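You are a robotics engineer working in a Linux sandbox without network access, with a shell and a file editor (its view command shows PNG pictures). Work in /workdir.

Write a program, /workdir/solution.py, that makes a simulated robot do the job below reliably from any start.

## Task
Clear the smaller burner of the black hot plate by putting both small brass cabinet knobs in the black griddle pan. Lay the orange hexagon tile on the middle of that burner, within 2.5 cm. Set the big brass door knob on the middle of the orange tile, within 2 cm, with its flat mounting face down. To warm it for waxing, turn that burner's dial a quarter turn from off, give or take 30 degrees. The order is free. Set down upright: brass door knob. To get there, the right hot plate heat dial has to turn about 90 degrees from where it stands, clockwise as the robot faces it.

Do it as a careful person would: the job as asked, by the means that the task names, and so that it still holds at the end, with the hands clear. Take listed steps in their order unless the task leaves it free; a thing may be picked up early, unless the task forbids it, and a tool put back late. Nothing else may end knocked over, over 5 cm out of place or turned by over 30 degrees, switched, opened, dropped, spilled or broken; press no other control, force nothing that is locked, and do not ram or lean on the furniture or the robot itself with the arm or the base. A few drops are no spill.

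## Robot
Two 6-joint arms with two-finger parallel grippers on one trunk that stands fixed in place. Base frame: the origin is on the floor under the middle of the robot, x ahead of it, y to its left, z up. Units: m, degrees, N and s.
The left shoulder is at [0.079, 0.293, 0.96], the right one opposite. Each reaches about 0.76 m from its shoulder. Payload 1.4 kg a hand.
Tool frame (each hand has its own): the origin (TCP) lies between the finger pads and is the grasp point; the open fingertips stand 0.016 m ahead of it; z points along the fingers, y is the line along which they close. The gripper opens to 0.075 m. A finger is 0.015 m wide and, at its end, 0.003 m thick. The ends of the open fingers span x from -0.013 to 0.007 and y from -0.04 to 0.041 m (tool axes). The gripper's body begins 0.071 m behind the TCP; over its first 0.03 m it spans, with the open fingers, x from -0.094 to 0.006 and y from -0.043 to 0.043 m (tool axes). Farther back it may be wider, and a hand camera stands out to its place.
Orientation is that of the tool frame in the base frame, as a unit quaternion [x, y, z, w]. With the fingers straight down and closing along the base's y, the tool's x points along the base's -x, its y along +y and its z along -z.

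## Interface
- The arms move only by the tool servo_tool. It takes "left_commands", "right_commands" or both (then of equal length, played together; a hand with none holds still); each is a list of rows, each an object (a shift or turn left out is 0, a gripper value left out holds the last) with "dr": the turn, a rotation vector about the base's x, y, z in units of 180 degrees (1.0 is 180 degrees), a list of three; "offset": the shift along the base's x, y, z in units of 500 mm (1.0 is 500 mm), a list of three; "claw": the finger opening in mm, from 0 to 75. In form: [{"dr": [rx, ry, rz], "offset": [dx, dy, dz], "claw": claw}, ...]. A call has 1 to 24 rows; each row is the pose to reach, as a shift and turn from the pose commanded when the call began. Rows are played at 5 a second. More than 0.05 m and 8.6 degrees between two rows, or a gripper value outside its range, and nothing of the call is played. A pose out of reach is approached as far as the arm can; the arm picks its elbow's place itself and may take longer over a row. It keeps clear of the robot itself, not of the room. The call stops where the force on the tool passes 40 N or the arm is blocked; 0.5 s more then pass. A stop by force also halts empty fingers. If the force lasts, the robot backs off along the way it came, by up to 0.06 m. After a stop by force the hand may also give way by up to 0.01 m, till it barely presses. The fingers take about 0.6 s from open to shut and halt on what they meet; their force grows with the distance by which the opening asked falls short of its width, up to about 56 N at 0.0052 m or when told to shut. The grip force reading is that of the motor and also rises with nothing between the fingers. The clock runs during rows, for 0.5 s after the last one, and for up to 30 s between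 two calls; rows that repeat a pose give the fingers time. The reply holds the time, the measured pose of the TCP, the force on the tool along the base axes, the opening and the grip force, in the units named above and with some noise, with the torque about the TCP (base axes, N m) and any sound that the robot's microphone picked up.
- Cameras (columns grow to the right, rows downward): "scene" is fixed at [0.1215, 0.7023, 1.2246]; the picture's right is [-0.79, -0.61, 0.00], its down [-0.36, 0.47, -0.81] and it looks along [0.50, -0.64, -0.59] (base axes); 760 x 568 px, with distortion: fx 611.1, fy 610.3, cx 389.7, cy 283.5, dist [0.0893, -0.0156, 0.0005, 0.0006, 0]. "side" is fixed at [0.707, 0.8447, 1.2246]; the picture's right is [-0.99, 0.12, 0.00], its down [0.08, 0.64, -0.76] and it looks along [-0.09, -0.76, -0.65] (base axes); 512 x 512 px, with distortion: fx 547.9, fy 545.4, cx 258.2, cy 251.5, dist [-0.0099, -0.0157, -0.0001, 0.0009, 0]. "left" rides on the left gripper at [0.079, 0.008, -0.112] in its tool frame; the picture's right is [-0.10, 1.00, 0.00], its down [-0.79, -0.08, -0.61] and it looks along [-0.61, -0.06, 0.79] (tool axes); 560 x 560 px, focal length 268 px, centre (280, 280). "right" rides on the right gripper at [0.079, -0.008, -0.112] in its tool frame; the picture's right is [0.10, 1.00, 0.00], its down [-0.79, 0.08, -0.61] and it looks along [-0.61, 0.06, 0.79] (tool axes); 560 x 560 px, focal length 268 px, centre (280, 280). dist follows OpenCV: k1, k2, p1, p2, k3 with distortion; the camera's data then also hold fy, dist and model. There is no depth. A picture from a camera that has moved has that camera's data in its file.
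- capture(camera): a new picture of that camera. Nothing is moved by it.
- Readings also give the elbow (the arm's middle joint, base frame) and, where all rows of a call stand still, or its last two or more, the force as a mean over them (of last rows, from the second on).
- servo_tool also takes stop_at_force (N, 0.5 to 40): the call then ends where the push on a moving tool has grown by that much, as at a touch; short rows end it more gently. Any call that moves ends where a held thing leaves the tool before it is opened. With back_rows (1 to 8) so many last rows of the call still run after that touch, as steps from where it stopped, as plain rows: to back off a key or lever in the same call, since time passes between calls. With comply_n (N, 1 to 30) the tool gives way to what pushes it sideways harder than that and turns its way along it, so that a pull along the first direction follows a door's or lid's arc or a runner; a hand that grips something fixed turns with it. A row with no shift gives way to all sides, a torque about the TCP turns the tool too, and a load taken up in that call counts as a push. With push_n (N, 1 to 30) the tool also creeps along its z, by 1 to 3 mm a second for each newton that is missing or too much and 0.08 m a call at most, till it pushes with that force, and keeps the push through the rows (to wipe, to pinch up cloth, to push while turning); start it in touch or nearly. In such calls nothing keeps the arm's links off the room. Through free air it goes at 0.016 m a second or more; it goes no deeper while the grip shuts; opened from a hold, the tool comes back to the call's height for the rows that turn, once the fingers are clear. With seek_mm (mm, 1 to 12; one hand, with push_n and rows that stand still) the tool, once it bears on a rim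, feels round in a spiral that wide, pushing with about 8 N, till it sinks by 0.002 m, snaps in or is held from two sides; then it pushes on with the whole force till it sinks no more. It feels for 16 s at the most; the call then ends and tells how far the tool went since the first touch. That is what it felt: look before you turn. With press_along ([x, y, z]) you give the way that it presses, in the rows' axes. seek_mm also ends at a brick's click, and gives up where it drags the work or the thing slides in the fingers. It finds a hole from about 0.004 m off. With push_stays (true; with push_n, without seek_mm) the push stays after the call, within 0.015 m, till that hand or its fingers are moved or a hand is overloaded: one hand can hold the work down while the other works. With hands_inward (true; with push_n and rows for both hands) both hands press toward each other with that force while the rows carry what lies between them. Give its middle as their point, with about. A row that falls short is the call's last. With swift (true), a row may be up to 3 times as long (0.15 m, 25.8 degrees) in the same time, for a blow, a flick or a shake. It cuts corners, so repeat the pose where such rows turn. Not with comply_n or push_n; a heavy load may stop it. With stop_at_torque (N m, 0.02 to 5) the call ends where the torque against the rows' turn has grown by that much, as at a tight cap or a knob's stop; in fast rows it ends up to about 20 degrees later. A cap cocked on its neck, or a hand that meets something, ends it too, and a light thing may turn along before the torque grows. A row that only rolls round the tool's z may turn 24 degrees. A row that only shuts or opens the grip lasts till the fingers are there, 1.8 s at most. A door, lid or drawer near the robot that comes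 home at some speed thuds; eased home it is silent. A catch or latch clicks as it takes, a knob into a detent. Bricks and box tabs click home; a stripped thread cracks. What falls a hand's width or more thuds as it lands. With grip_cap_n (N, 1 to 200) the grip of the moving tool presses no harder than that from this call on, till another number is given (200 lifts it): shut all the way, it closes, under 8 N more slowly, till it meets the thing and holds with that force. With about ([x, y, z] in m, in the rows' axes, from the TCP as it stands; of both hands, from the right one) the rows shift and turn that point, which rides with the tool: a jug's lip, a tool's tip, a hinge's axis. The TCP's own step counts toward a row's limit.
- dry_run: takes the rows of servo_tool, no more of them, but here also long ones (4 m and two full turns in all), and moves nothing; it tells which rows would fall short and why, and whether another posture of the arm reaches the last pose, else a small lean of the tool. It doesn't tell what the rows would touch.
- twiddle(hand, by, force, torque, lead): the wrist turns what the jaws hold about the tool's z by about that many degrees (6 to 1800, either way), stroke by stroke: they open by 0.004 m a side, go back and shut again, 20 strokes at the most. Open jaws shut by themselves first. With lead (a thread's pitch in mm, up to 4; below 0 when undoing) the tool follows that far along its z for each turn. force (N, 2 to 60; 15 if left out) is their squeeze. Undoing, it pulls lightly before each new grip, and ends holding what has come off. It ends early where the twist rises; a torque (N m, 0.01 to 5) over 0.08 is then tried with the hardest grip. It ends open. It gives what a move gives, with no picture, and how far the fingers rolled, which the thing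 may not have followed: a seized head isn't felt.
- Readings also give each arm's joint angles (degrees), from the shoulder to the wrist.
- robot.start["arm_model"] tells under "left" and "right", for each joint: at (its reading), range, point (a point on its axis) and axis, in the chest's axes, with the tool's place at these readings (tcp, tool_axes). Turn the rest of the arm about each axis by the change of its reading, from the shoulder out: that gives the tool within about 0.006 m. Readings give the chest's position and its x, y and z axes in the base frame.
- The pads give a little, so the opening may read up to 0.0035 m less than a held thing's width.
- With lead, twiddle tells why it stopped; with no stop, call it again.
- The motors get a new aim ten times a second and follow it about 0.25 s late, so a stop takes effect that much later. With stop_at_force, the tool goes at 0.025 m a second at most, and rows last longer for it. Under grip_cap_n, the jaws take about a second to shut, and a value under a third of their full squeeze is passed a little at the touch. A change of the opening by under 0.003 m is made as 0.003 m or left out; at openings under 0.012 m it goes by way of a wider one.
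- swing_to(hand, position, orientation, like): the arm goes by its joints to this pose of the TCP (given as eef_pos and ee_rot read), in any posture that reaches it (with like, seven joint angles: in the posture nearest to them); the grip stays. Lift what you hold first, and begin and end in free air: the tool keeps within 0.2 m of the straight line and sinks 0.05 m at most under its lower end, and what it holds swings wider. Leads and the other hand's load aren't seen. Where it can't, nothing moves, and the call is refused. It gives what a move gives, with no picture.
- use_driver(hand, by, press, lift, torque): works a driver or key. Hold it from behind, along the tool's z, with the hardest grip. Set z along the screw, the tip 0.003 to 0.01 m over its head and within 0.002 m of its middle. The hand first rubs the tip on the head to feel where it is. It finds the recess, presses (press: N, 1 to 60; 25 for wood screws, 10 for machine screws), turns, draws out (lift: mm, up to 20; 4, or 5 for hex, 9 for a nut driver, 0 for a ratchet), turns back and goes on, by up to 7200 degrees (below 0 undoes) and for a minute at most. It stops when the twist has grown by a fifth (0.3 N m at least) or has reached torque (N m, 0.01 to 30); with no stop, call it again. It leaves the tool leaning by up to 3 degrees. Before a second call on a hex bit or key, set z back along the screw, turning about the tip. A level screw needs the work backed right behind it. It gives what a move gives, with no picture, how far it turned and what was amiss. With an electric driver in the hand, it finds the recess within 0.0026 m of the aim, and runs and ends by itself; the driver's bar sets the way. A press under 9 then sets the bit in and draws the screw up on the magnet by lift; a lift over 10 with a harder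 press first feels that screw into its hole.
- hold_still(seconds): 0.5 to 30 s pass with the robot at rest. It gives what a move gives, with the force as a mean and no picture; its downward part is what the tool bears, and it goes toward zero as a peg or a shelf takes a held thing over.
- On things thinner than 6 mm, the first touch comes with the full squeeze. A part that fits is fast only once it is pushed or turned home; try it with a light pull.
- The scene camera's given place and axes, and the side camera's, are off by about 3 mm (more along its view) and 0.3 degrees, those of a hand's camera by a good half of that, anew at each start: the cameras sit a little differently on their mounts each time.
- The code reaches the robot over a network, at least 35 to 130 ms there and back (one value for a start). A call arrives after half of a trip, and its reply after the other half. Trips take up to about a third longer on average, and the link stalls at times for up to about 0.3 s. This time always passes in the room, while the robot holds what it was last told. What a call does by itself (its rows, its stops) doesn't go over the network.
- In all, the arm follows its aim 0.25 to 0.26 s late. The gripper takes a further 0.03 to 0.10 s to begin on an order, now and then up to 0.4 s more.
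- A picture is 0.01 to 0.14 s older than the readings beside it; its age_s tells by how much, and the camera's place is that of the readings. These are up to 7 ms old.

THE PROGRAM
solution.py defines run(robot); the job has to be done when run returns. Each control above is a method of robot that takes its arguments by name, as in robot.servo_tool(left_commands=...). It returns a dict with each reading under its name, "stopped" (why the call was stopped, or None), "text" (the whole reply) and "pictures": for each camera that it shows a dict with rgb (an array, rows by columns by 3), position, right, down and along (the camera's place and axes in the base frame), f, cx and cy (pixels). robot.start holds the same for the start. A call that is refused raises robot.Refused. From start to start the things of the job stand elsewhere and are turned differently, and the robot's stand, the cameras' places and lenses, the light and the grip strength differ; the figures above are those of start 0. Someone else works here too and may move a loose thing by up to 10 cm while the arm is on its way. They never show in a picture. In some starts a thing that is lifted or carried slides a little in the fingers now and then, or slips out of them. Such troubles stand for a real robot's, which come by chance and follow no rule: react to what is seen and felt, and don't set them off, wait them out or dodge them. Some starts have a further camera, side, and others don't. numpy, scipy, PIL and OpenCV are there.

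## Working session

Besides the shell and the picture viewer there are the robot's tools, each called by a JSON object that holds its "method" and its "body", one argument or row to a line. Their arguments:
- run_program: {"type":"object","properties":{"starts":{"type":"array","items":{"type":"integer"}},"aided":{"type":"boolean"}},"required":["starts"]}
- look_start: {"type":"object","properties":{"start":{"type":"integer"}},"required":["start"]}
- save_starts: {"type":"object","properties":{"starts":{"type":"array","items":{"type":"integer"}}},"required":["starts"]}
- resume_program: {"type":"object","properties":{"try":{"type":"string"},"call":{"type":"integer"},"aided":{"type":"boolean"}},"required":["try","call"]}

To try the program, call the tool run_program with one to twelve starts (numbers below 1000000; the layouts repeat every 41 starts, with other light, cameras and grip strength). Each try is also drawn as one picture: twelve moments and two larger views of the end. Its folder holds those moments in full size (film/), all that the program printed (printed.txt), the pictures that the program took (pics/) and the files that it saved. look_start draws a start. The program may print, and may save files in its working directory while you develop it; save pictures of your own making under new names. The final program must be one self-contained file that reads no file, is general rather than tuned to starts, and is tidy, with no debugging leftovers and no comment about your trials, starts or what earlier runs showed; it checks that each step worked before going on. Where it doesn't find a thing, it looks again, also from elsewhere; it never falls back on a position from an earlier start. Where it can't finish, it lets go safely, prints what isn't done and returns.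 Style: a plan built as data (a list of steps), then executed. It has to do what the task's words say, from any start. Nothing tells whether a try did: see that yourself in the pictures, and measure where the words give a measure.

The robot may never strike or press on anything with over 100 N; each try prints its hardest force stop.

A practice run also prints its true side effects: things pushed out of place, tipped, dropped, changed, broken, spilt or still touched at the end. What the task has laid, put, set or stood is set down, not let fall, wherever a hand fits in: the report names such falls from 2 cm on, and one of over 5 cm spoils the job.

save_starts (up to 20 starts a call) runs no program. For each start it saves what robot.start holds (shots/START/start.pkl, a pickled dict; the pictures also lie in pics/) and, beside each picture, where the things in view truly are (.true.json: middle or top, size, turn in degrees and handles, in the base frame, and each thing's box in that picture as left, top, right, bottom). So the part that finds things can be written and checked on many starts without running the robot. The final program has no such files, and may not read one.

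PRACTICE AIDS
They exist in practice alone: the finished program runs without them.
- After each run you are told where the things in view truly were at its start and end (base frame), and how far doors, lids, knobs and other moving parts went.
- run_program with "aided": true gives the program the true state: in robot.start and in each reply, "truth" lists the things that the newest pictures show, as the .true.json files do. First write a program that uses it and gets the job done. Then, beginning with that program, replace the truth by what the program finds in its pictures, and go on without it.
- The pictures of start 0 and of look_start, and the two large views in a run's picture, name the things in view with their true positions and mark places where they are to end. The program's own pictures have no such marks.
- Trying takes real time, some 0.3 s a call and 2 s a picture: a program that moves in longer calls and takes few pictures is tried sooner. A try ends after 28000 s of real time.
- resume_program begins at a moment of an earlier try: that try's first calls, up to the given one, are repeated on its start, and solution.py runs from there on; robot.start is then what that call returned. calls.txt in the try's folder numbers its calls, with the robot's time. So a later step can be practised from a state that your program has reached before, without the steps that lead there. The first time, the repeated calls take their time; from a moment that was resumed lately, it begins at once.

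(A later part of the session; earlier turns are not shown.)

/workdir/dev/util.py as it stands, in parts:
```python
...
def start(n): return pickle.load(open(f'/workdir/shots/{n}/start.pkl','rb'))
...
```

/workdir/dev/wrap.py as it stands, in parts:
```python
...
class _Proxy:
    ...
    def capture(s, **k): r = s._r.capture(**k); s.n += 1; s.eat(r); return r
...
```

```bash
cd /workdir/dev; cat p6.py p7.py
```

```text
# ---------------------------------------------------------------- the loose things

BOX_HALF, BOX_HEIGHT, BOX_BAND = (0.045, 0.03), 0.05, 0.013
TILE_CORNER, TILE_FLAT, TILE_THICKNESS, TILE_WEIGHT = 0.045, 0.039, 0.007, 0.8


def lathe(*profile):
    """Convex pieces of a round thing, from (radius, height) pairs."""
    return np.array([np.r_[circle(*low), circle(*high)] for low, high in zip(profile, profile[1:])])


@dataclass(eq=False)
class Thing:
    """A loose thing: how it looks, and its middle and axes as last seen."""
    name: str
    colour: str
    pieces: np.ndarray
    middle: np.ndarray = None
    axes: np.ndarray = None

    def __post_init__(self):
        self.radius, self.height = self.pieces[..., 0].max(), self.pieces[..., 2].max()
        self.pieces = self.pieces - self.height / 2 * Z

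    def seen(self):
        return self.middle is not None

    def rise(self, axes):
        """How high the middle is above what the thing rests on."""
        return self.height / 2 if abs(axes[2, 2]) > 0.7 else self.radius

    def base(self):
        return self.middle - self.rise(self.axes) * Z

    def solid(self):
        radius = self.radius if abs(self.axes[2, 2]) > 0.7 else np.hypot(self.radius, self.height / 2)
        return Solid(self.middle, (radius,), self.middle[2] + self.rise(self.axes))

    def area(self, view, middle):
        """Roughly how many pixels it fills where nothing hides it."""
        return 1.2 * self.radius * self.height * (view.focal[0] / np.linalg.norm(middle - view.eye)) ** 2

    def overlap(self, view, middle, axes):
        """Of the pixels that it would fill in that pose: the evidence for it, those of its colour, those in sight."""
        pixels = view.pixels(middle + self.pieces @ axes.T)
        low = np.maximum(pixels.min((0, 1)) - 2, 0).astype(int)
        high = np.minimum(pixels.max((0, 1)) + 3, view.size).astype(int)
        if pixels.min() < -9e3 or np.any(high <= low):
            return np.zeros(3)
        mask = np.zeros((high - low)[::-1], np.uint8)
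        for piece in (pixels - low) * 16:
            cv2.fillConvexPoly(mask, cv2.convexHull(piece.astype(np.int32)), 255, cv2.LINE_AA, 4)
        window = np.s_[low[1]:high[1], low[0]:high[0]]
        colour, plain = view.colours[self.colour][window] * mask / 255, view.plain[window] * (mask / 255)
        return np.array([colour.sum() - 0.4 * plain.sum(), colour.sum(), colour.sum() + plain.sum()])

    def fit(self, views, pose_of, units):
        """The pose pose_of(values), for values near 0, in which it shows best, and the evidence for that pose."""
        def evidence(values):
            return sum(self.overlap(view, *pose_of(values))[0] / area for view, area in zip(views, areas))

        values = np.zeros(len(units))
        areas = [self.area(view, pose_of(values)[0]) for view in views]
        best = evidence(values)
        for size in (8, 4, 2, 1, 0.5):
            for _ in range(4):
                trials = values + size * np.r_[np.diag(units), -np.diag(units)]
                scores = [evidence(trial) for trial in trials]
                if max(scores) <= best:
                    break
                values, best = trials[np.argmax(scores)], max(scores)
        return pose_of(values), best

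    def fit_resting(self, views, middle, axes):
        """The same for a thing that may only have slid and turned on its support."""
        units = [0.001, 0.001] if self.colour == "brass" and abs(axes[2, 2]) > 0.7 else [0.001, 0.001, 2.0]
        return self.fit(views, lambda values: (middle + [*values[:2], 0], turn(2, sum(values[2:])) @ axes), units)

    def share(self, views, middle, axes):
        """Which share of it shows its colour, as far as it is in sight, in the picture that shows it best."""
        return max(coloured / (seen + 25) for _, coloured, seen in (self.overlap(view, middle, axes) for view in views))

    def erase(self, views):
        """Take the thing out of the pictures' colour maps, so that it is not found twice."""
        for view in views:
            mask = np.zeros_like(view.free)
            for piece in view.pixels(self.middle + self.pieces @ self.axes.T):
                if piece.min() > -9e3:
                    cv2.fillConvexPoly(mask, cv2.convexHull(piece.astype(np.int32)), 1)
            kept = 1 - cv2.dilate(mask, np.ones((7, 7), np.uint8))
            view.colours[self.colour] *= kept
            view.plain *= kept


def make_things():
    knob = lathe((0.0125, 0), (0.015, 0.0045), (0.006, 0.0125), (0.005, 0.021), (0.009, 0.025))
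    return [Thing("tile", "orange", np.r_[circle(TILE_CORNER, 0, 6), circle(TILE_CORNER, TILE_THICKNESS, 6)][None]),
            Thing("door knob", "brass", lathe((0.031, 0), (0.031, 0.005), (0.012, 0.012), (0.011, 0.03), (0.024, 0.041),
                                              (0.027, 0.05), (0.016, 0.064))),
            Thing("first cabinet knob", "brass", knob), Thing("second cabinet knob", "brass", knob)]


def find(thing, views, solids, heights=()):
    """Search pictures for a thing that rests on one of the solids or at one of the heights. Returns its pose."""
    places = []
    for view in views:
        count, _, stats, centres = cv2.connectedComponentsWithStats(np.uint8(view.colours[thing.colour] > 0.5))
        for centre in centres[1:][stats[1:, cv2.CC_STAT_AREA] > 12]:
            for top in {solid.top for solid in solids} | set(heights):
                place = view.at_height(centre, top + thing.height / 2)
                under = support(solids, place)
                if under == top or top in heights and 0 < under < top:
                    places.append(place)
    places.sort(key=lambda place: -sum(thing.overlap(view, place, np.eye(3))[0] / thing.area(view, place) for view in views))
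    distinct = [place for index, place in enumerate(places)
                if all(np.linalg.norm(place - other) > 0.008 for other in places[:index])]
    fits = [thing.fit_resting(views, place, np.eye(3)) for place in distinct[:4]]
    if fits:
        pose, _ = max(fits, key=lambda fit: fit[1])
        return pose, thing.share(views, *pose)
    return None, 0


def find_box(tile, views):
    """The box under the tile, in whichever of the three ways that suit the tile its sides show best."""
    long, wide = BOX_HALF
    band = rectangle(-long, long, -wide, wide, BOX_BAND)
    marks = np.r_[outline(band * [1, 1, 0], NEAR), outline(band[:2], NEAR, closed=False), outline(band[2:], NEAR, closed=False)]
    foot = tile.base() - BOX_HEIGHT * Z
    poses = np.array([[*foot, heading_of(tile.axes[:, 0]) + turned] for turned in (30, 90, 150)])
    scores = edge_scores(views, lambda view, trials: trace(marks, trials, view), poses, 2)
    return Solid(foot, BOX_HALF, tile.base()[2], poses[scores.argmax(), 3])


def read_dial(view, foot, heading):
    """How far the dial's fin is turned clockwise from upright (-45 to 135), and how clearly it shows (0 to 1)."""
    axis, right = turn(2, heading) @ DIAL_AXIS, level(heading - 90)
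    across, up = np.meshgrid(*[np.linspace(-0.012, 0.012, 49)] * 2)
    pixels = view.pixels(foot - 0.012 * axis + across[..., None] * right + up[..., None] * np.cross(right, axis))
    face = cv2.remap(view.tone, pixels.astype(np.float32), None, cv2.INTER_LINEAR)
    upward, rightward = np.gradient(cv2.GaussianBlur(face, (0, 0), 1.5))
    slope = (rightward + 1j * upward) * (np.hypot(across, up) < 0.011) * view.sample(view.free, pixels)
    ways = slope ** 2 / (np.abs(slope) + 0.02)
    return (45 - np.degrees(np.angle(ways.sum())) / 2) % 180 - 45, np.abs(ways.sum()) / (np.abs(ways).sum() + 1)


# ---------------------------------------------------------------- choosing poses

BLOCKED = 25.0
FINGERTIP = 0.016
PARKED = np.array([0.0, -8.0, 108.0, 66.0, 0.0, 0.0])
ROOM = 0.02


@dataclass
class Move:
    """Tool poses that one arm is to pass in their order, and how hard that is for it."""
    arm: Arm
    tcps: np.ndarray
    axes: np.ndarray
    opening: float
    cost: float = 0.0
    index: int = 0
    shift: np.ndarray = 0.0

    def pose(self, index):
        return self.tcps[index] + self.shift, self.axes[index]


@dataclass
class Grasp:
    """How a round thing is taken. Each hold: a point of the tool (x, z), its height over the thing's middle, a cost."""
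    opening: float
    width: tuple
    weight: float
    holds: tuple


KNOB_GRASP = Grasp(0.05, (0.018, 0.04), 0.4, ((-0.003, 0.006, 0.0045, 0), (-0.005, 0.011, 0.0065, 1.5), (-0.008, 0.014, 0.0085, 5),
                               (-0.015, 0.019, 0.0085, 14), (-0.017, 0.022, 0.0085, 24)))
DOOR_KNOB_GRASP = Grasp(0.075, (0.052, 0.068), 2.4, ((-0.005, 0.003, 0.014, 0), (-0.005, 0.009, 0.018, 1.5), (-0.007, 0.012, 0.023, 5),
                                     (-0.011, 0.015, 0.027, 14), (-0.015, 0.021, 0.027, 24)))


def tightness(room):
    """A cost that sets in where the room (1 is ample) gets short, and rises steeply where there is none."""
    return np.maximum(1 - room, 0) ** 2 + 50 * np.maximum(-room, 0)


def strain(arm, tcps, axes, opening, solids):
    """How hard each row of poses is for an arm: little reach to spare, joints near their ends, little clearance."""
    joints, spare = inverse(arm.side, tcps, np.broadcast_to(axes, tcps.shape + (3,)), arm.offset)
    low, high = joints - arm.offset - JOINT_LOW, JOINT_HIGH - joints + arm.offset
    low[..., 2] = high[..., 1] = np.inf
    cost = tightness((spare.min(-1) - 0.001) / 0.008) + tightness(np.minimum(low, high).min((-1, -2)) / 5)
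    near = cost < BLOCKED
    cost[near] += tightness(arm.room(joints[near], hand_balls(opening), solids).min(-1) / 0.003)
    return cost


def easiest(arms, tcps, axes, opening, solids, costs, what):
    """The easiest among rows of poses, for any of the arms."""
    moves = []
    for arm in arms:
        totals = costs + strain(arm, tcps, axes, opening, solids)
        best = totals.argmin()
        moves.append(Move(arm, tcps[best], np.broadcast_to(axes[best], tcps[best].shape + (3,)), opening, totals[best], best))
    move = min(moves, key=lambda move: move.cost)
    if move.cost > BLOCKED:
        raise Trouble(f"no arm can {what}")
    return move


def bearing(arm, points):
    return heading_of(points - arm_base(arm.side))


def grown(solids, wider, higher):
    return [Solid(solid.centre, np.add(solid.half, wider), solid.top + higher, solid.heading) for solid in solids]


def plan_route(arm, goal, balls, solids):
    """Joint angles to pass on the way to a goal: none if the way is clear, else raised, drawn-in or stretched ones."""
    ends = np.array([arm.target + arm.offset, goal])
    tcps, axes = forward(arm.side, ends)
    room_at_ends = arm.room(ends, balls, solids)
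    routes = [ends]
    for back, rise in sorted(grid([-0.1, -0.05, 0, 0.06, 0.12, 0.2], np.arange(0, 0.42, 0.02)), key=lambda way: abs(way) @ [2, 1])[1:]:
        vias = tcps - back * level(bearing(arm, tcps))
        vias[:, 2] = np.maximum(vias[:, 2], vias[:, 2].min() + rise)
        vias = np.clip(arm.solve(vias, axes), JOINT_LOW + arm.offset, JOINT_HIGH + arm.offset)
        routes.append(np.array([ends[0], *(via for via, end in zip(vias, ends) if np.abs(via - end).max() > 0.1), goal]))
    lacks = []
    for route in routes:
        joints = np.concatenate([np.linspace(start, end, 25) for start, end in zip(route, route[1:])])
        gone = np.linalg.norm(forward(arm.side, joints)[0][:, None] - tcps, axis=-1)
        needed = np.minimum((room_at_ends + 0.2 * gone).min(-1), ROOM)
        lacks.append((needed - arm.room(joints, balls, solids)).max())
        if lacks[-1] < 0.003:
            break
    if min(lacks) > ROOM:
        raise Trouble(f"there is no clear way for the {arm.side} arm")
    return routes[np.argmin(lacks)][1:]


def plan_lookout(arm, point, solids, aside=0.0):
    """A pose from which the hand's camera looks down on a point, well clear of the fingers."""
    turned, pitch, distance = grid(np.arange(-60, 61, 15), np.arange(40, 101, 10), np.arange(0.24, 0.61, 0.04)).T
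    axes = attitude(bearing(arm, point) + turned, pitch)
    tcps = point - np.einsum("nij,nj->ni", axes, [0.079, 0, -0.112] + distance[:, None] * [-0.35, 0, 0.94])
    costs = ((turned - aside) / 30) ** 2 + ((pitch - 75) / 25) ** 2 + ((distance - 0.32) / 0.1) ** 2
    return easiest([arm], tcps[:, None], axes[:, None], 0.075, grown(solids, 0.04, 0.06), costs, "look there")


def plan_park(arm, points, eyes, solids):
    """A drawn-in pose that hides these points as little as can be from the eyes of the fixed cameras."""
    outward, raised = grid(np.arange(-30, 41, 10), [0, 10, 20]).T
    joints = PARKED + np.outer(SIDES[arm.side] * outward, np.eye(6)[0]) + np.outer(raised, [0, -1, 0, 1, 0, 0])
    _, elbow, wrist, knuckle, axes = skeleton(arm.side, joints)
    tcps = knuckle + axes @ WRIST_TO_TCP
    parts = np.stack([elbow, (elbow + wrist) / 2, wrist, knuckle, tcps - 0.09 * axes[..., 2], tcps], 1)
    sights = np.concatenate([np.linspace(eye, points, 40) for eye in eyes], axis=1)
    gaps = np.linalg.norm(parts[:, :, None, None] - sights, axis=-1).min((1, 2))
    costs = 10 * np.clip((0.11 - gaps) / 0.05, 0, 1).mean(1) + (np.abs(outward - 15) + raised) / 50
    return easiest([arm], tcps[:, None], axes[:, None], 0.075, grown(solids, 0.02, 0.02), costs, "get out of the way")


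def plan_carry(arms, grasp, start, goals, stops, solids):
    """Moves to take a round thing whose middle is at start and to put it at one of the goals.

    Where no arm reaches both, it goes to one of the stops from which an arm can take it on.
    Each move's poses: where the hand looks, where it lines up, where it holds the thing.
    """
    places = np.r_[[start], goals, stops]
    pitch, hold = grid(np.arange(24, 77, 4), range(len(grasp.holds))).T
    holds = np.array(grasp.holds)[hold.astype(int)]
    turned = np.arange(-60, 61, 15)
    options = []
    for arm in arms:
        axes = attitude(bearing(arm, places)[:, None, None] + turned, pitch[:, None])
        grip = places[:, None, None] + holds[:, None, 2:3] * Z - holds[:, None, :1] * axes[..., 0] - holds[:, None, 1:2] * axes[..., 2]
        lined_up = grip - 0.035 * axes[..., 2] + 0.005 * Z
        tcps = np.stack([lined_up + 0.06 * Z, lined_up, grip], -2)
        costs = strain(arm, tcps, axes[..., None, :, :], grasp.opening, solids) + (turned / 70) ** 2
        costs += (holds[:, 3] + ((pitch - 55) / 22) ** 2)[:, None] / 2
        options.append((tcps, axes, costs))
    ease = np.array([costs.min(-1) for *_, costs in options])
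    ease[ease > BLOCKED] = np.inf
    hops = (ease[:, :, None] + ease[:, None]).min((0, 3))
    onward = hops[1:, 1:1 + len(goals)].min(1) + 6
    onward[:len(goals)] = np.arange(len(goals)) * 0.02
    end = 1 + np.argmin(hops[0, 1:] + onward)
    if np.isinf(hops[0, end] + onward[end - 1]):
        raise Trouble("no arm can carry it there")
    side, style = np.unravel_index((ease[:, 0] + ease[:, end]).argmin(), ease[:, 0].shape)
    tcps, axes, costs = options[side]
    moves = []
    for place in (0, end):
        best = place, style, costs[place, style].argmin()
        moves.append(Move(arms[side], tcps[best], np.array([axes[best]] * 3), grasp.opening, costs[best]))
    return *moves, places[end]


def tile_sides(axes):
    """The outward normals of the tile's sides as fingers meet them: they point where its corners show."""
    return circle(1, count=6) @ axes.T


def tile_corners(axes):
    return circle(TILE_CORNER, count=6) @ (axes @ turn(2, 30)).T


def tile_entry(tile, points, way):
    """How far points have to go along a level way till they meet the tile's outline (infinite if they miss it)."""
    sides = tile_sides(tile.axes)
    gaps, closing = (points - tile.middle) @ sides.T - TILE_FLAT, -(way @ sides.T)
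    closing = np.where(np.abs(closing) < 1e-6, 1e-6, closing)
    entry = np.where(closing > 0, gaps / closing, -np.inf).max(-1)
    return np.where(entry < np.where(closing < 0, gaps / closing, np.inf).min(-1), entry, np.inf)


def plan_push(arms, tile, way, distance, headings, opening, depths, solids):
    """A move that slides the tile along a way by a distance, with the fingertips at one of the depths under its top.

    Its poses: where the hand looks, just above the start, the start, the end, backed off, lifted.
    """
    heading, pitch, depth, gap = grid(headings, np.arange(35, 86, 5), depths, [0.009, 0.003]).T
    axes = attitude(heading, pitch)
    edge = [(x, FINGERTIP) for x in np.linspace(-0.013, 0.007, 8)] + [(0.007, z) for z in np.linspace(-0.008, 0.014, 12)]
    tips = np.array([(x, side * (opening / 2 + y), z) for x, z in edge for y in (0, 0.003) for side in (1, -1)])
    tips = tips @ np.swapaxes(axes, 1, 2)
    top = tile.middle[2] + TILE_THICKNESS / 2
    low = tips[..., 2] < (tips[..., 2].min(1) + depth)[:, None]
    tcps = tile.middle - 0.1 * way - (tips * low[..., None]).sum(1) / low.sum(1)[:, None]
    tcps[:, 2] = top - depth - tips[..., 2].min(1)
    travel = np.where(low, tile_entry(tile, tcps[:, None] + tips, way), np.inf).min(1)
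    costs = ((pitch - 70) / 25) ** 2 + (max(depths) - depth + 0.009 - gap) / 0.002 + np.where(np.isinf(travel), np.inf, 0)
    travel[np.isinf(travel)] = 0
    ahead = np.where([1, 1, 1, 0, 0, 0], -gap[:, None], distance + np.array([0, 0, 0, 0.003, -0.016, -0.016]))
    above = np.array([0.075, 0.022, 0, 0, 0, 0.04])
    tcps = (tcps + travel[:, None] * way)[:, None] + ahead[..., None] * way + above[:, None] * Z
    return easiest(arms, tcps, axes[:, None], opening, solids, costs, "push the tile")


def upper_side(axes):
    """The way from the lower finger to the upper one, for a hand that is rolled on its side."""
    return axes[..., 1] * np.sign(axes[..., 2:, 1])


def plan_scoop(arms, tile, inward, overhang, solids):
    """A move that slips one finger under the overhanging tile and tilts it up on its far edge, ready to be pinched.

    Its poses: where the hand looks, before the tile, under it, at the pinch.
    """
    turned, pitch, roll = grid(np.arange(-45, 46, 7.5), np.arange(18, 60, 3), [-90, 90]).T
    heading, slope = heading_of(inward) + turned, np.tan(np.radians(pitch))
    axes, way = attitude(heading, pitch, roll), level(heading)
    corners = tile_corners(tile.axes)
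    beyond = np.maximum(-corners @ inward - (-corners @ inward).max() + 0.008, 0)
    aim = tile.middle + beyond @ corners / beyond.sum() + 0.012 * inward - TILE_THICKNESS / 2 * Z
    near = aim + tile_entry(tile, aim, way)[:, None] * way
    edge = (tile.middle + corners) @ inward
    room = (edge.min() + overhang - near @ inward - 0.009 * np.abs(np.sin(np.radians(turned)))) / (way @ inward)
    reach = (room - 0.003 - 0.002 * slope) / (1 + 0.7 * slope ** 2)
    length = ((tile.middle + corners - near[:, None]) * way[:, None]).sum(-1).max(1)
    along, up, opening = axes[..., 2], upper_side(axes), 0.06
    middle_line = 0.003 * axes[..., 0] - FINGERTIP * along
    under = near + reach[:, None] * way - (reach * slope + 0.004)[:, None] * Z + middle_line + opening / 2 * up
    depth = reach * np.hypot(1, slope)
    pinched = near + length[:, None] * way + (depth + 0.003 - length)[:, None] * along + middle_line + TILE_THICKNESS / 2 * up
    before = under - (reach + 0.012)[:, None] * way
    costs = ((pitch - 18) / 14) ** 2 + (np.maximum(0.022 - depth, 0) / 0.005) ** 2 + (turned / 50) ** 2
    return easiest(arms, np.stack([before + 0.06 * Z, before, under, pinched], 1), axes[:, None], opening, solids, costs,
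                   "get under the tile")


def tilted(tile, tool):
    """The tile's pose once it is tilted up on its far edge to lie between fingers that point that way."""
    way = level(heading_of(tool[:, 2]))
    pivot = tile.base() + (tile_corners(tile.axes) @ way).max() * way
    tilt = spin(np.cross(Z, way) * np.degrees(np.arcsin(-tool[2, 2])))
    return pivot + tilt @ (tile.middle - pivot), tilt @ tile.axes


def plan_lay(arm, middle, axes_in_hand, goal, solids):
    """A move that lays the pinched tile (its pose in tool axes) with its lower face's middle at the goal, or near it.

    Its poses: above the place, with the far edge down, with the lower finger down, drawn out, lifted.
    """
    roll = 90 * np.sign(arm.pose()[1][2, 1])
    short, turned, pitch = grid(np.arange(0, 0.061, 0.005), np.arange(-45, 46, 7.5), np.arange(22, 52, 3)).T
    heading = bearing(arm, goal) + turned
    axes, way = attitude(heading, pitch, roll), level(heading)
    along, up, opening = axes[..., 2], upper_side(axes), 0.036
    far = tile_corners(axes_in_hand)[:, 2].max()
    pivot = goal - short[:, None] * level(bearing(arm, goal)) + far * way
    touching = pivot - far * along + TILE_THICKNESS / 2 * up - axes @ middle
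    lever = far + middle[2] - FINGERTIP
    lowered = touching + lever * (along - way) + (opening - TILE_THICKNESS) / 2 * up
    lowered[:, 2] += 0.002 + 0.003 * up[:, 2]
    out = lowered - (2 * far - lever + 0.01) * way
    costs = ((pitch - 32) / 10) ** 2 + (turned / 60) ** 2 + short / 0.006
    tcps = np.stack([touching + 0.025 * Z, touching, lowered, out, out + 0.06 * Z], 1)
    return easiest([arm], tcps, axes[:, None], opening, solids, costs, "lay the tile on the burner")


def plan_turn(arms, foot, heading, angle, solids):
    """A move that turns the dial clockwise by the angle or a part of it, with the fingers slanted to its axis.

    Its poses: where the hand looks, lined up, twelve along the stroke, drawn back. Also returns the stroke.
    """
    first, slant, part = grid(np.arange(-100, 41, 10), np.arange(0, 43, 7), [1, 0.5]).T
    axis = turn(2, heading) @ DIAL_AXIS
    rolls = first[:, None] + part[:, None] * angle * np.r_[0, 0, np.linspace(0, 1, 12), 1]
    facing = attitude(heading, -np.degrees(np.arcsin(axis[2])))
    axes = facing @ turn(2, rolls) @ turn(1, slant)[:, None]
    hold = np.array([-0.004, 0, 0.011])
    depth = (FINGERTIP - hold[2]) * np.cos(np.radians(slant)) + (0.013 + hold[0]) * np.sin(np.radians(slant))
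    back = depth[:, None] + np.r_[0.045, 0.03, np.full(12, -0.003), 0.035]
    tcps = foot - back[..., None] * axis - axes @ hold + np.r_[0.06, np.zeros(14)][:, None] * Z
    move = easiest(arms, tcps, axes, 0.05, solids, (slant / 25) ** 2 + 8 * (1 - part), "turn the dial")
    return move, angle * part[move.index]
```

```bash
cd /workdir/dev; cat wrap.py; ls ../runs/022_start3; sed -n '1,/SWEEP/p' ../runs/022_start3/printed.txt | cut -c1-220 | grep -v '^\s*$' | head -120
```

```text
# ---- dev logging
import time as _time
np.set_printoptions(precision=1, suppress=True, linewidth=220)
_T = {}
_NAMES = {"tile": "hexagon floor tile", "door knob": "brass door knob", "first cabinet knob": "cabinet knob", "second cabinet knob": "cabinet knob"}
class _Proxy:
    def __init__(s, r): s._r = r; s.start = r.start; s.Refused = r.Refused; s.n = 0; s.eat(r.start)
    def eat(s, reply):
        seen = {}
        for t in reply.get('truth') or []: seen.setdefault(t['name'], []).append(t)
        for k, v in seen.items():
            if k in ('hexagon floor tile', 'brass door knob', 'cabinet knob', 'finish nail box', 'griddle pan', 'hot plate'):
                for t in v:
                    if not any(np.linalg.norm(np.subtract(t['centre'], o['centre'])) < .0025 for o in _T.get(k, [])):
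                        print('      [%d] TRUE' % s.n, k, t['centre'], t.get('yaw'), t.get('tilt'))
            _T[k] = v if len(v) >= len(_T.get(k, [])) else v + [max(_T[k], key=lambda o: np.linalg.norm(np.subtract(o['centre'], v[0]['centre'])))]
    def capture(s, **k): r = s._r.capture(**k); s.n += 1; s.eat(r); return r
    def servo_tool(s, **k):
        r = s._r.servo_tool(**k); s.n += 1
        odd = [l for l in r['text'].splitlines() if not l.startswith(('clock', 'left_', 'right_', 'chest', 'left joints allow', 'right joints allow'))]
        if odd:
            side = 'left' if 'left_commands' in k else 'right'
            print('      [%d] TEXT' % s.n, ' | '.join(odd)[:400], r[side + '_joint angles'], r[side + '_eef_pos'])
        return r
    def __getattr__(s, name):
        f = getattr(s._r, name)
        def g(**k):
            r = f(**k); s.n += 1; print('      [%d] %s' % (s.n, name), ' | '.join(l for l in r['text'].splitlines() if not l.startswith(('clock', 'left_', 'right_', 'chest')))[:400]); return r
        return g
def _err(job, thing, middle=None):
    middle = thing.middle if middle is None else middle
    if middle is None: return 'LOST'
    if _NAMES[thing.name] not in _T: return str(job.site.local(middle) * 1e3)
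    c = _T['right plate'][0]; R = turn(2, c['yaw'] + 90); loc = [(np.array(t['centre']) - [*c['top'][:2], .44]) @ R for t in _T[_NAMES[thing.name]]]
    e = job.site.local(middle) - loc
    return 'e' + str(e[np.linalg.norm(e, axis=1).argmin()] * 1e3)
def _hook(cls, name, after):
    f = getattr(cls, name)
    def g(*a, **k):
        r = f(*a, **k); after(r, *a, **k); return r
    setattr(cls, name, g)
def _p(*a): print('   [%d]' % _P.n, *a)
def _desc(m):
    R = m.axes[-1]; return '%s c%.1f h%d p%d i%d' % (m.arm.side, m.cost, round(heading_of(R[:, 2])), round(-np.degrees(np.arcsin(R[2, 2]))), m.index)
_hook(Worker, 'observe', lambda r, j, v: _p('observe', [x.camera for x in v], ' '.join(t.name[:4] + ' ' + _err(j, t) for t in j.things)))
_hook(Worker, 'aim', lambda r, j, t, m: _p('aim', t.name, _err(j, t), 'shift', m.shift * 1e3, 'off', m.arm.offset))
_hook(Worker, 'travel', lambda r, j, m: _p('travel', _desc(m), 'err', (m.arm.pose()[0] - m.tcps[0]) * 1e3))
_hook(Worker, 'take', lambda r, j, a, t, *x: _p('took', t.name, r[0] * 1e3, 'w', a.opening(), 'err', (a.pose()[0] - a.goal()[0]) * 1e3))
def _held(r, j, a, t, h, v):
    tcp, tool = a.pose(); _p('held', h[0] * 1e3, '->', r[0] * 1e3, 'turn', spin_between(h[1], r[1]), 'before', _err(j, t, tcp + tool @ h[0]), 'after', _err(j, t, tcp + tool @ r[0]), 'w', a.opening())
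_hook(Worker, 'check_hold', _held)
_hook(Arm, 'settle', lambda r, a, *x, **k: _p('settle', r * 1e3, 'sag', a.sag))
_hook(Arm, 'grip', lambda r, a, *x, **k: _p('grip', x, a.opening(), 'err', (a.pose()[0] - a.goal()[0]) * 1e3, 'F', a.reading('contact_force')))
_hook(Site, 'survey', lambda r, s, *x: _p('survey', r, s.values[[0, 1, 2]] * 1e3, s.values[3].round(1), 'pan', s.local(s.pose('pan')[:3])[:2] * 1e3, 'corner', s.local(s.pose('counter')[:3])[:2] * 1e3, s.values[21:27], s.values[27:33]))
import pickle as _pk
_U = []
def _upd(r, s, v, afresh=False):
    if r < .3 or afresh: _p('update %.2f' % r, afresh, s.arms[v.camera].offset)
    a = s.arms[v.camera]; k = SLOTS[v.camera]
    _U.append(dict(n=_P.n, side=v.camera, r=r, q=v.joints, off=a.offset.copy(), cov=s.spread[np.ix_(k, k)], sense=a.sense.copy(), load=a.load, values=s.values.copy(), replies={x: {k: w for k, w in b.reply.items() if k not in ('pictures', 'truth', 'arm_model')} for x, b in s.arms.items()})); _pk.dump(_U, open('upd.pkl', 'wb'))
    im = cv2.resize((255 * (v.rgb / 255.) ** .6 * (.6 + .4 * v.free[..., None])).astype(np.uint8), None, fx=1.5, fy=1.5, interpolation=cv2.INTER_CUBIC)
    P = s.tracer([v])(v, s.values[None])[0, :, :2]
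    for u in P[v.sample(v.free, P) > 0]: cv2.circle(im, tuple(((u + .5) * 1.5).astype(int)), 1, (0, 255, 0), -1)
    cv2.imwrite('v%03d.jpg' % _P.n, im[::-1, ::-1, ::-1])
_hook(Site, 'update', _upd)
_rd = read_dial
def read_dial(*a):
    r = _rd(*a); t = _T.get('right hot plate heat dial'); _p('dial', np.array(r) * [1, 100], t and round(210 - t[0]['now'], 1)); return r
_run = run
def run(robot):
    global _P
    _P = _Proxy(robot); t0 = _time.process_time(); _run(_P); print('cpu', round(_time.process_time() - t0))
_run1 = run
def run(robot):
    _run1(robot); print(' ' * 2500)
calls.txt
film
film.png
pics
printed.txt
solution.py
upd.pkl
v008.jpg
v012.jpg
v014.jpg
v019.jpg
v027.jpg
v031.jpg
v033.jpg
v039.jpg
v046.jpg
v052.jpg
v059.jpg
v064.jpg
v074.jpg
v084.jpg
v092.jpg
v098.jpg
v102.jpg
v112.jpg
v116.jpg
v124.jpg
v128.jpg
v136.jpg
v143.jpg
v145.jpg
v150.jpg
v158.jpg
v165.jpg
v167.jpg
v172.jpg
v180.jpg
v184.jpg
v186.jpg
v193.jpg
v195.jpg
v203.jpg
v205.jpg
v207.jpg
v209.jpg
v211.jpg
v213.jpg
v215.jpg
v217.jpg
v219.jpg
v221.jpg
v223.jpg
v225.jpg
v227.jpg
v229.jpg
v231.jpg
v233.jpg
v235.jpg
v237.jpg
v239.jpg
v241.jpg
v243.jpg
v246.jpg
v250.jpg
v252.jpg
v254.jpg
v257.jpg
v259.jpg
v261.jpg
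v263.jpg
v265.jpg
v267.jpg
v270.jpg
v273.jpg
v276.jpg
v278.jpg
v280.jpg
v282.jpg
v284.jpg
v286.jpg
v288.jpg
v290.jpg
v292.jpg
v294.jpg
v296.jpg
      [0] TRUE cabinet knob [0.59, 0.13, 0.527] 180.0 0
      [0] TRUE cabinet knob [0.65, 0.15, 0.527] 180.0 0
      [0] TRUE griddle pan [0.686, 0.317, 0.537] -30.0 0
      [0] TRUE hexagon floor tile [0.5, -0.12, 0.493] 180.0 0
      [0] TRUE brass door knob [0.599, -0.178, 0.472] -8.0 0
      [0] TRUE hot plate [0.635, 0.24, 0.477] -90.0 0
      [0] TRUE finish nail box [0.5, -0.12, 0.465] 180.0 0
   [0] survey True [637.7 115.2 440.9] -0.0 pan [-19.7 239.5] corner [-239.8 -413.7] [ 1.8  0.4 -0.3  1.7  2.1 -3.6] [-0.9  0.8 -0.4  1.3 -0.7  2.2]
   [1] travel left c0.1 h10 p90 i12 err [ 0.7 -0.6  1.2]
   [2] travel right c0.0 h31 p70 i312 err [ 1.  -0.3 -0.1]
   [5] travel right c0.1 h-10 p90 i12 err [-1.  -0.2  0.9]
   [6] travel left c0.0 h-11 p70 i312 err [-0.9  2.3 -0.8]
   [7] survey True [638.4 115.6 438.3] 0.1 pan [-19.5 239. ] corner [-239.3 -412.9] [ 1.3  1.  -0.7  1.5  1.9 -4.3] [-1.3  1.4 -0.2  0.4 -0.9  1.5]
   [7] observe ['left', 'right', 'scene', 'side'] tile e[-2.2  1.1  0.5] door e[-1.6  1.3  0. ] firs e[ 0.9 -0.3  0.5] seco e[ 0.6 -0.5  0.5]
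   [10] observe ['left', 'scene', 'side'] tile e[-1.1  0.8  0.6] door e[-0.5  0.5  0. ] firs e[ 1.1 -0.7  0.5] seco e[ 0.3 -0.4  0.5]
Next: one cabinet knob in the pan
   [11] travel left c0.0 h-18 p56 i0 err [-1.2  1.6 -2.6]
   [12] aim second cabinet knob e[ 0.4 -0.5  0.4] shift [-1.2 -0.3 -1. ] off [ 1.4  1.2 -0.7  1.5  2.  -4.4]
   [14] aim second cabinet knob e[ 0.5 -0.6  0.3] shift [-1.1 -0.8 -1.2] off [ 1.5  1.2 -0.8  1.5  1.9 -4.4]
   [15] settle [-0.7  0.2  0.1] sag [-0.  -0.1  0.1 -0.2  0.2 -0.2]
   [16] grip (0,) 0.027 err [ 0.7 -1.   0.6] F [-2.5, 0.6, 4.5]
   [17] took second cabinet knob [0.7 0.  9.7] w 0.027 err [-2.6  0.  -3.2]
   [18] travel left c0.0 h2 p56 i0 err [1.6 1.2 2.7]
      [19] TRUE cabinet knob [0.624, 0.316, 0.561] -160.0 0
   [19] held [0.7 0.  9.7] -> [ 0.7 -0.   9.7] turn [ 0. -0.  0.] before e[-1.3  2.1 -1. ] after e[-1.3  2.1 -1. ] w 0.0269
   [22] settle [-0.3 -0.2 -0.5] sag [-0.1  0.   0.1 -0.5  0.1 -0.4]
   [24] grip (0.05,) 0.05 err [ 2.3 -0.1  0.9] F [-5.3, -0.5, 3.3]
      [27] TRUE cabinet knob [0.623, 0.319, 0.532] -159.0 0
   [29] observe ['left', 'scene', 'side'] tile e[-0.7  1.1  0.5] door e[-0.   1.8  0. ] firs e[-0.  -0.3  0.5] seco e[-0.1 -0.7 -0. ]
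Next: both cabinet knobs in the pan
   [30] travel left c0.1 h-14 p48 i0 err [ 0.  -1.5  0.3]
   [31] aim first cabinet knob e[ 0.2 -0.4  0.5] shift [-0.8 -0.9 -0.7] off [ 1.4  1.2 -0.6  1.5  2.1 -4.4]
   [33] aim first cabinet knob e[ 0.4 -0.5  0.5] shift [-0.2  0.  -0.5] off [ 1.5  1.2 -0.6  1.4  2.  -4.4]
   [35] settle [-0.4  0.7 -0.6] sag [ 0.  -0.2  0.3 -0.4  0.2 -0.2]
   [36] grip (0,) 0.0269 err [ 0.7 -0.6  0.2] F [-3.9, 1.5, 3.3]
   [37] took first cabinet knob [1.6 0.  9.2] w 0.0267 err [-3.1  0.4 -2.9]
   [38] travel left c0.0 h6 p48 i0 err [-0.6  0.5 -0.1]
      [39] TRUE cabinet knob [0.586, 0.35, 0.559] -152.0 0
   [39] update 0.19 False [ 1.4  1.1 -0.5  1.5  2.2 -4.5]
   [39] held [1.6 0.  9.2] -> [ 2.1 -0.   8.7] turn [-0. -0. -0.] before e[-1.2  2.3 -2.4] after e[-1.9  2.2 -2.3] w 0.0265
   [41] settle [-0.1 -0.4 -0.9] sag [-0.   0.1 -0.1 -0.4  0.1 -0.2]
   [43] grip (0.05,) 0.0496 err [0.8 0.6 0.4] F [-1.5, 0.0, 3.3]
      [46] TRUE cabinet knob [0.589, 0.353, 0.532] -152.0 0
   [48] observe ['left', 'scene', 'side'] tile e[-0.6  0.9  0.6] door e[-0.5  1.1  0. ] firs e[-0.5 -0.2 -0. ] seco e[-0.   0.1 -0. ]
Next: the tile drawn over an edge
   [49] travel left c0.1 h10 p90 i12 err [1.4 0.8 0.9]
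   [51] travel right c0.0 h-2 p70 i56 err [-5.7  1.9 -3.7]
   [52] aim tile e[-0.6  1.   0.8] shift [-1.8  0.5 -0.9] off [-1.1  1.2 -0.1  0.3 -1.   1.5]
   [54] settle [-1.1 -0.8  0.5] sag [-0.2  0.2 -0.4  0.4  0.  -0.3]
      [59] TRUE hexagon floor tile [0.478, -0.12, 0.493] -179.0 0
   [61] observe ['right', 'scene', 'side'] tile e[-1.9 -0.5  0.8] door e[-0.7  0.1  0. ] firs e[ 1.2 -0.1 -0. ] seco e[ 0.6 -0.4 -0. ]
Next: the tile on the burner
   [63] travel right c0.5 h-2 p21 i170 err [0.4 0.7 0.1]
   [64] aim tile e[-1.8 -0.5  0.8] shift [-3.   1.4 -3. ] off [-1.1  1.3 -0.2  0.4 -1.1  1.4]
   [66] settle [ 0.1 -0.6  0.1] sag [-0.1 -0.2  0.2  0.2  0.1  0.1]
   [69] settle [1.5 2.  2.5] sag [-0.1 -0.3 -0.  -0.2  0.1 -0. ]
   [71] grip (0,) 0.0063 err [2.7 1.  4.7] F [0.4, -0.5, -1.4]
   [72] took tile [-4.4  0.  38. ] w 0.0063 err [ 1.3 -0.5  2.6]
   [73] travel right c7.2 h51 p34 i1124 err [3.4 0.3 3. ]
      [74] TRUE hexagon floor tile [0.619, 0.101, 0.567] -127.0 35
      [74] TRUE finish nail box [0.503, -0.12, 0.465] 180.0 0
   [76] held [-4.4  0.  38. ] -> [-0.4 -0.  43.5] turn [-0.  0. -0.] before e[-6.  -0.5  0.2] after e[ 0.   0.5 -2.8] w 0.0063
   [77] travel right c6.0 h51 p34 i864 err [-0.3 -2.8 -2.6]
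   [79] settle [-0.4 -0.5  0. ] sag [ 0.1 -0.   0.2 -0.3  0.   0.1]
      [84] TRUE hexagon floor tile [0.619, 0.1, 0.518] -131.0 0
   [86] observe ['right', 'scene', 'side'] tile e[-1.2  1.3  0.5] door e[-0.5  2.2  0. ] firs e[ 1.2 -0.1 -0. ] seco e[ 0.2 -0.3 -0. ]
Next: the tile on the burner's middle
   [89] travel right c0.1 h-10 p90 i12 err [ 0.6  1.7 -3. ]
   [91] travel left c0.4 h-20 p60 i164 err [-2.7 -1.  -1.5]
   [92] aim tile e[-1.1  1.2  0.5] shift [-0.1 -1.   0. ] off [ 1.5  1.1 -0.3  1.3  2.1 -4.4]
   [93] settle [-0.1  0.4  0.1] sag [ 0.  -0.  -0.  -0.2  0.  -0. ]
   [100] observe ['left', 'scene', 'side'] tile e[-1.3  0.3  0.5] door e[0.7 1.1 0. ] firs e[ 1.  -0.2 -0. ] seco e[ 1.  -0.4 -0. ]
Next: the tile on the burner's middle
   [101] travel left c0.5 h-50 p55 i96 err [-0.7 -0.8 -1. ]
   [102] aim tile e[-1.2  0.4  0.7] shift [-0.5 -0.4 -0.3] off [ 1.4  1.1 -0.2  1.7  2.3 -4.1]
   [107] settle [-0.3  0.  -0.3] sag [-0.1 -0.2 -0.1  0.   0.  -0.1]
   [114] observe ['left', 'scene', 'side'] tile e[-1.9  0.5  0.5] door e[-0.1  0.7  0. ] firs e[ 0.6 -0.1 -0. ] seco e[ 1.1  0.2 -0. ]
Next: the tile on the burner's middle
   [115] travel left c0.5 h-30 p55 i140 err [-0.1 -1.  -0.4]
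   [116] aim tile e[-1.8  0.5  0.5] shift [0.7 0.4 0.7] off [ 1.6  1.1 -0.1  1.5  2.3 -4.3]
   [119] settle [ 1.1 -0.7  0.4] sag [-0.  -0.1  0.1 -0.2 -0.   0. ]
   [126] observe ['left', 'scene', 'side'] tile e[-1.   0.9  0.5] door e[0.9 0.7 0. ] firs e[ 1.2 -0.1 -0. ] seco e[ 1.2 -0.3 -0. ]
Next: the tile on the burner's middle
   [127] travel left c0.5 h-40 p55 i118 err [-0.6  0.2 -0.7]
   [128] aim tile e[-1.   0.9  0.5] shift [-0.1 -0.5  0.1] off [ 1.6  1.1 -0.2  1.5  2.1 -4.3]
   [131] settle [-0.5  1.  -0.3] sag [ 0.1 -0.2  0.3 -0.3 -0.1  0. ]
      [136] TRUE hexagon floor tile [0.625, 0.102, 0.518] -126.0 0
   [138] observe ['left', 'scene', 'side'] tile e[-1.5  0.3  0.5] door e[1.  1.2 0. ] firs e[ 1.3 -0.1 -0. ] seco e[ 0.8 -0.3 -0. ]
Next: the door knob upright on the tile's middle
   [140] travel left c0.1 h10 p90 i12 err [-0.6 -0.1  0.1]
   [142] travel right c0.0 h13 p56 i0 err [1.5 1.2 2.6]
   [143] aim door knob e[1.1 1.2 0.1] shift [-2.5 -0.8 -2.4] off [-1.   1.2 -0.1  0.4 -1.5  1.6]
   [145] update 0.28 False [-1.   1.2 -0.1  0.6 -1.6  1.5]
   [145] aim door knob e[1.2 1.2 0.2] shift [-2.9 -0.4 -4.7] off [-1.   1.2 -0.1  0.6 -1.6  1.5]
   [146] settle [-0.7 -0.  -0.8] sag [-0.2  0.  -0.3  0.2 -0.2 -0.2]
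   [147] grip (0,) 0.057 err [ 1.  -0.1  0.6] F [-2.8, -0.9, 3.0]
   [148] took door knob [ 3.9  0.  14.6] w 0.057 err [-0.8 -0.2 -2. ]
   [149] travel right c0.0 h38 p56 i0 err [ 1.4 -0.4  2.1]
      [150] TRUE brass door knob [0.458, 0.002, 0.499] 16.0 0
   [150] held [ 3.9  0.  14.6] -> [ 5.9 -0.  13.3] turn [ 0. -4.  0.] before e[1.7 4.8 0.7] after e[-0.1  3.4  0.6] w 0.057
   [153] settle [-0.4 -0.  -0.2] sag [ 0.   0.2 -0.1 -0.1 -0.2 -0.2]
   [155] grip (0.075,) 0.075 err [-2.3  0.  -0.2] F [-2.1, -2.3, 5.7]
      [158] TRUE brass door knob [0.455, 0.005, 0.472] 17.0 0
   [160] observe ['right', 'scene', 'side'] tile e[-0.  -0.7  0.5] door e[0.5 0.4 0. ] firs e[ 0.5 -0.2 -0. ] seco e[ 1.1  0.1 -0. ]
Next: the door knob upright on the tile's middle
   [162] travel right c0.1 h-10 p90 i12 err [1.  1.3 1. ]
   [164] travel left c0.0 h-37 p56 i0 err [ 0.7 -0.7 -0.5]
   [165] aim door knob e[0.5 0.3 0.1] shift [-0.2 -0.4  0.1] off [ 1.7  1.1 -0.1  1.4  2.2 -4.1]
   [167] aim door knob e[0.5 0.3 0. ] shift [-0.5 -0.3 -0.3] off [ 1.7  1.1 -0.2  1.4  2.1 -4.2]
   [168] settle [-0.3 -0.   1.3] sag [ 0.1 -0.1 -0.   0.   0.3  0.1]
   [169] grip (0,) 0.0604 err [-0.5  0.1 -1.8] F [1.0, 0.5, 1.4]
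   [170] took door knob [ 1.4  0.  13.3] w 0.0604 err [-2.1  0.4 -0.7]
   [171] travel left c0.0 h-19 p56 i0 err [0.4 2.2 1.1]
      [172] TRUE brass door knob [0.623, 0.1, 0.58] 37.0 0
   [172] held [ 1.4  0.  13.3] -> [ 2.2  0.  12.4] turn [ 0. -3.  0.] before e[ 0.5 -0.5 -0.2] after e[-0.6 -0.1  0.1] w 0.0597
   [175] settle [-0.6  0.5 -1.2] sag [-0.1  0.3 -0.2 -0.5  0.   0.1]
   [177] grip (0.075,) 0.0746 err [-0.4  0.7 -1.1] F [-5.2, 2.5, 3.7]
      [180] TRUE brass door knob [0.626, 0.102, 0.554] 38.0 0
   [182] observe ['left', 'scene', 'side'] tile e[-0.1 -0.7  0.6] door e[ 0.9 -0.7  0.1] firs e[ 0.5 -0.1 -0. ] seco e[ 1.   0.1 -0. ]
Next: the dial a quarter turn from off
```

```bash
cd /workdir/dev; cat vv.py; sed -n '88,140p' ../runs/022_start3/calls.txt | cut -c1-260; ls ../runs/022_start3/film ../runs/022_start3/pics | head -60
```

```text
import sys,cv2,glob,numpy as np
run=glob.glob('/workdir/runs/'+sys.argv[1]+'*')[0]; S=int(sys.argv[2]); cols=int(sys.argv[3])
fs=[f'{run}/v{int(k):03d}.jpg' for k in sys.argv[4:]] or sorted(glob.glob(run+'/v*.jpg')); o=[]
for f in fs:
    im=cv2.resize(cv2.imread(f),(S,S),interpolation=cv2.INTER_AREA); cv2.putText(im,f[-8:-4],(4,16),0,.55,(0,255,255),1); o.append(im)
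while len(o)%cols: o.append(o[0]*0)
cv2.imwrite('c1.png',np.vstack([np.hstack(o[i:i+cols]) for i in range(0,len(o),cols)]))
88 193.6 s servo_tool
89 194.4 s servo_tool
90 199.8 s servo_tool
91 200.6 s servo_tool
92 200.7 s capture
93 204.0 s servo_tool
94 206.2 s servo_tool
95 209.9 s servo_tool
96 211.8 s servo_tool
97 213.9 s servo_tool
98 214.0 s capture
99 214.8 s capture
100 215.0 s capture
101 217.2 s servo_tool
102 217.3 s capture
103 220.5 s servo_tool
104 221.5 s servo_tool
105 222.6 s servo_tool
106 223.6 s servo_tool
107 224.5 s servo_tool
108 226.7 s servo_tool
109 230.4 s servo_tool
110 232.2 s servo_tool
111 234.4 s servo_tool
112 234.5 s capture
113 235.1 s capture
114 235.3 s capture
115 237.1 s servo_tool
116 237.2 s capture
117 240.2 s servo_tool
118 241.2 s servo_tool
119 242.2 s servo_tool
120 244.4 s servo_tool
121 248.2 s servo_tool
122 250.1 s servo_tool
123 252.2 s servo_tool
124 252.3 s capture
125 253.0 s capture
126 253.3 s capture
127 254.7 s servo_tool
128 254.8 s capture
129 257.8 s servo_tool
130 258.8 s servo_tool
131 259.8 s servo_tool
132 262.1 s servo_tool
133 265.9 s servo_tool
134 267.6 s servo_tool
135 269.7 s servo_tool
136 269.8 s capture
137 270.4 s capture
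138 270.6 s capture
139 280.1 s servo_tool
140 281.3 s servo_tool
../runs/022_start3/film:
00_0s.png
01_44s.png
02_72s.png
03_106s.png
04_135s.png
05_178s.png
06_215s.png
07_270s.png
08_337s.png
09_423s.png
10_502s.png
11_586s.png

../runs/022_start3/pics:
000_left.json
000_left.png
000_right.json
000_right.png
000_scene.json
000_scene.png
000_side.json
000_side.png
004_right.json
004_right.png
010_left.json
010_left.png
011_left.json
011_left.png
013_scene.json
013_scene.png
014_side.json
014_side.png
017_left.json
017_left.png
019_left.json
019_left.png
026_left.json
026_left.png
036_left.json
036_left.png
037_scene.json
037_scene.png
038_side.json
038_side.png
041_left.json
041_left.png
043_left.json
043_left.png
051_left.json
051_left.png
060_left.json
060_left.png
061_scene.json
061_scene.png
062_side.json
062_side.png
067_right.json
067_right.png
076_right.json
```

```bash
cd /workdir/dev; python vv.py 022_start3 520 3 92 98 102 112 128 136
```

```text
(no output)
```

View /workdir/dev/c1.png

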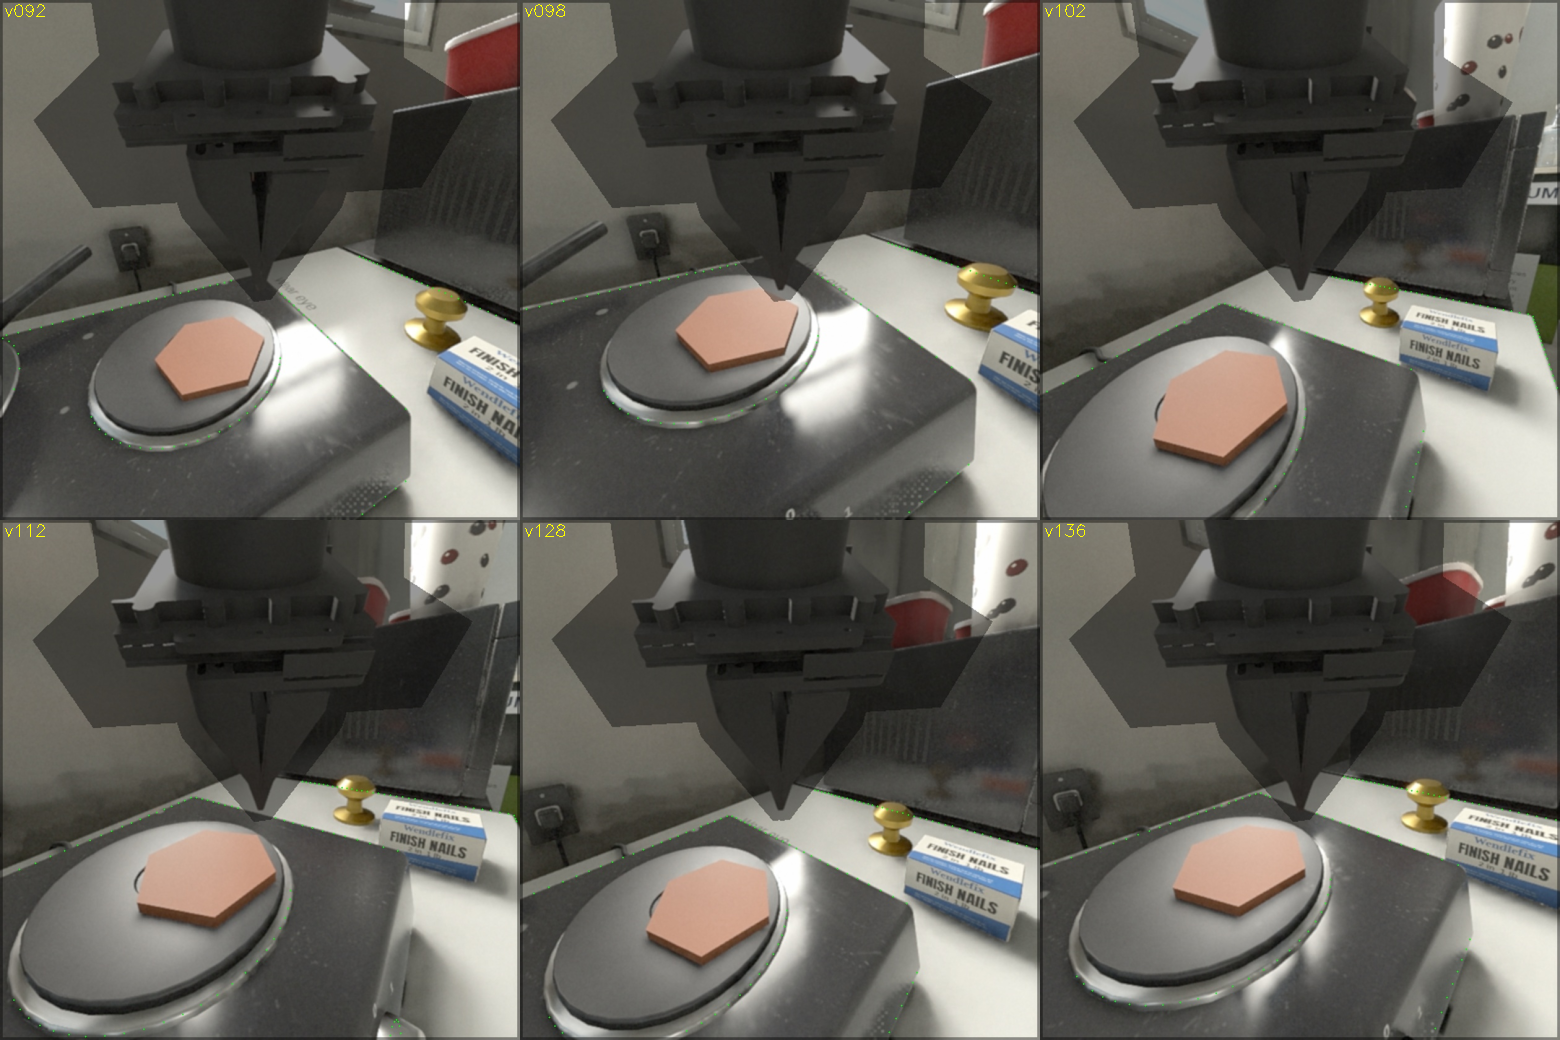

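```bash
cd /workdir; cat > solution.py <<'E'
def run(robot):
    print({k: v for k, v in robot.start.items() if k.startswith('left') })
    for c in ('left','scene','side'):
        try: r = robot.capture(camera=c)
        except Exception as e: print(e)
    print(robot.hold_still(seconds=0.5)['text'])
E
```

```text
(no output)
```

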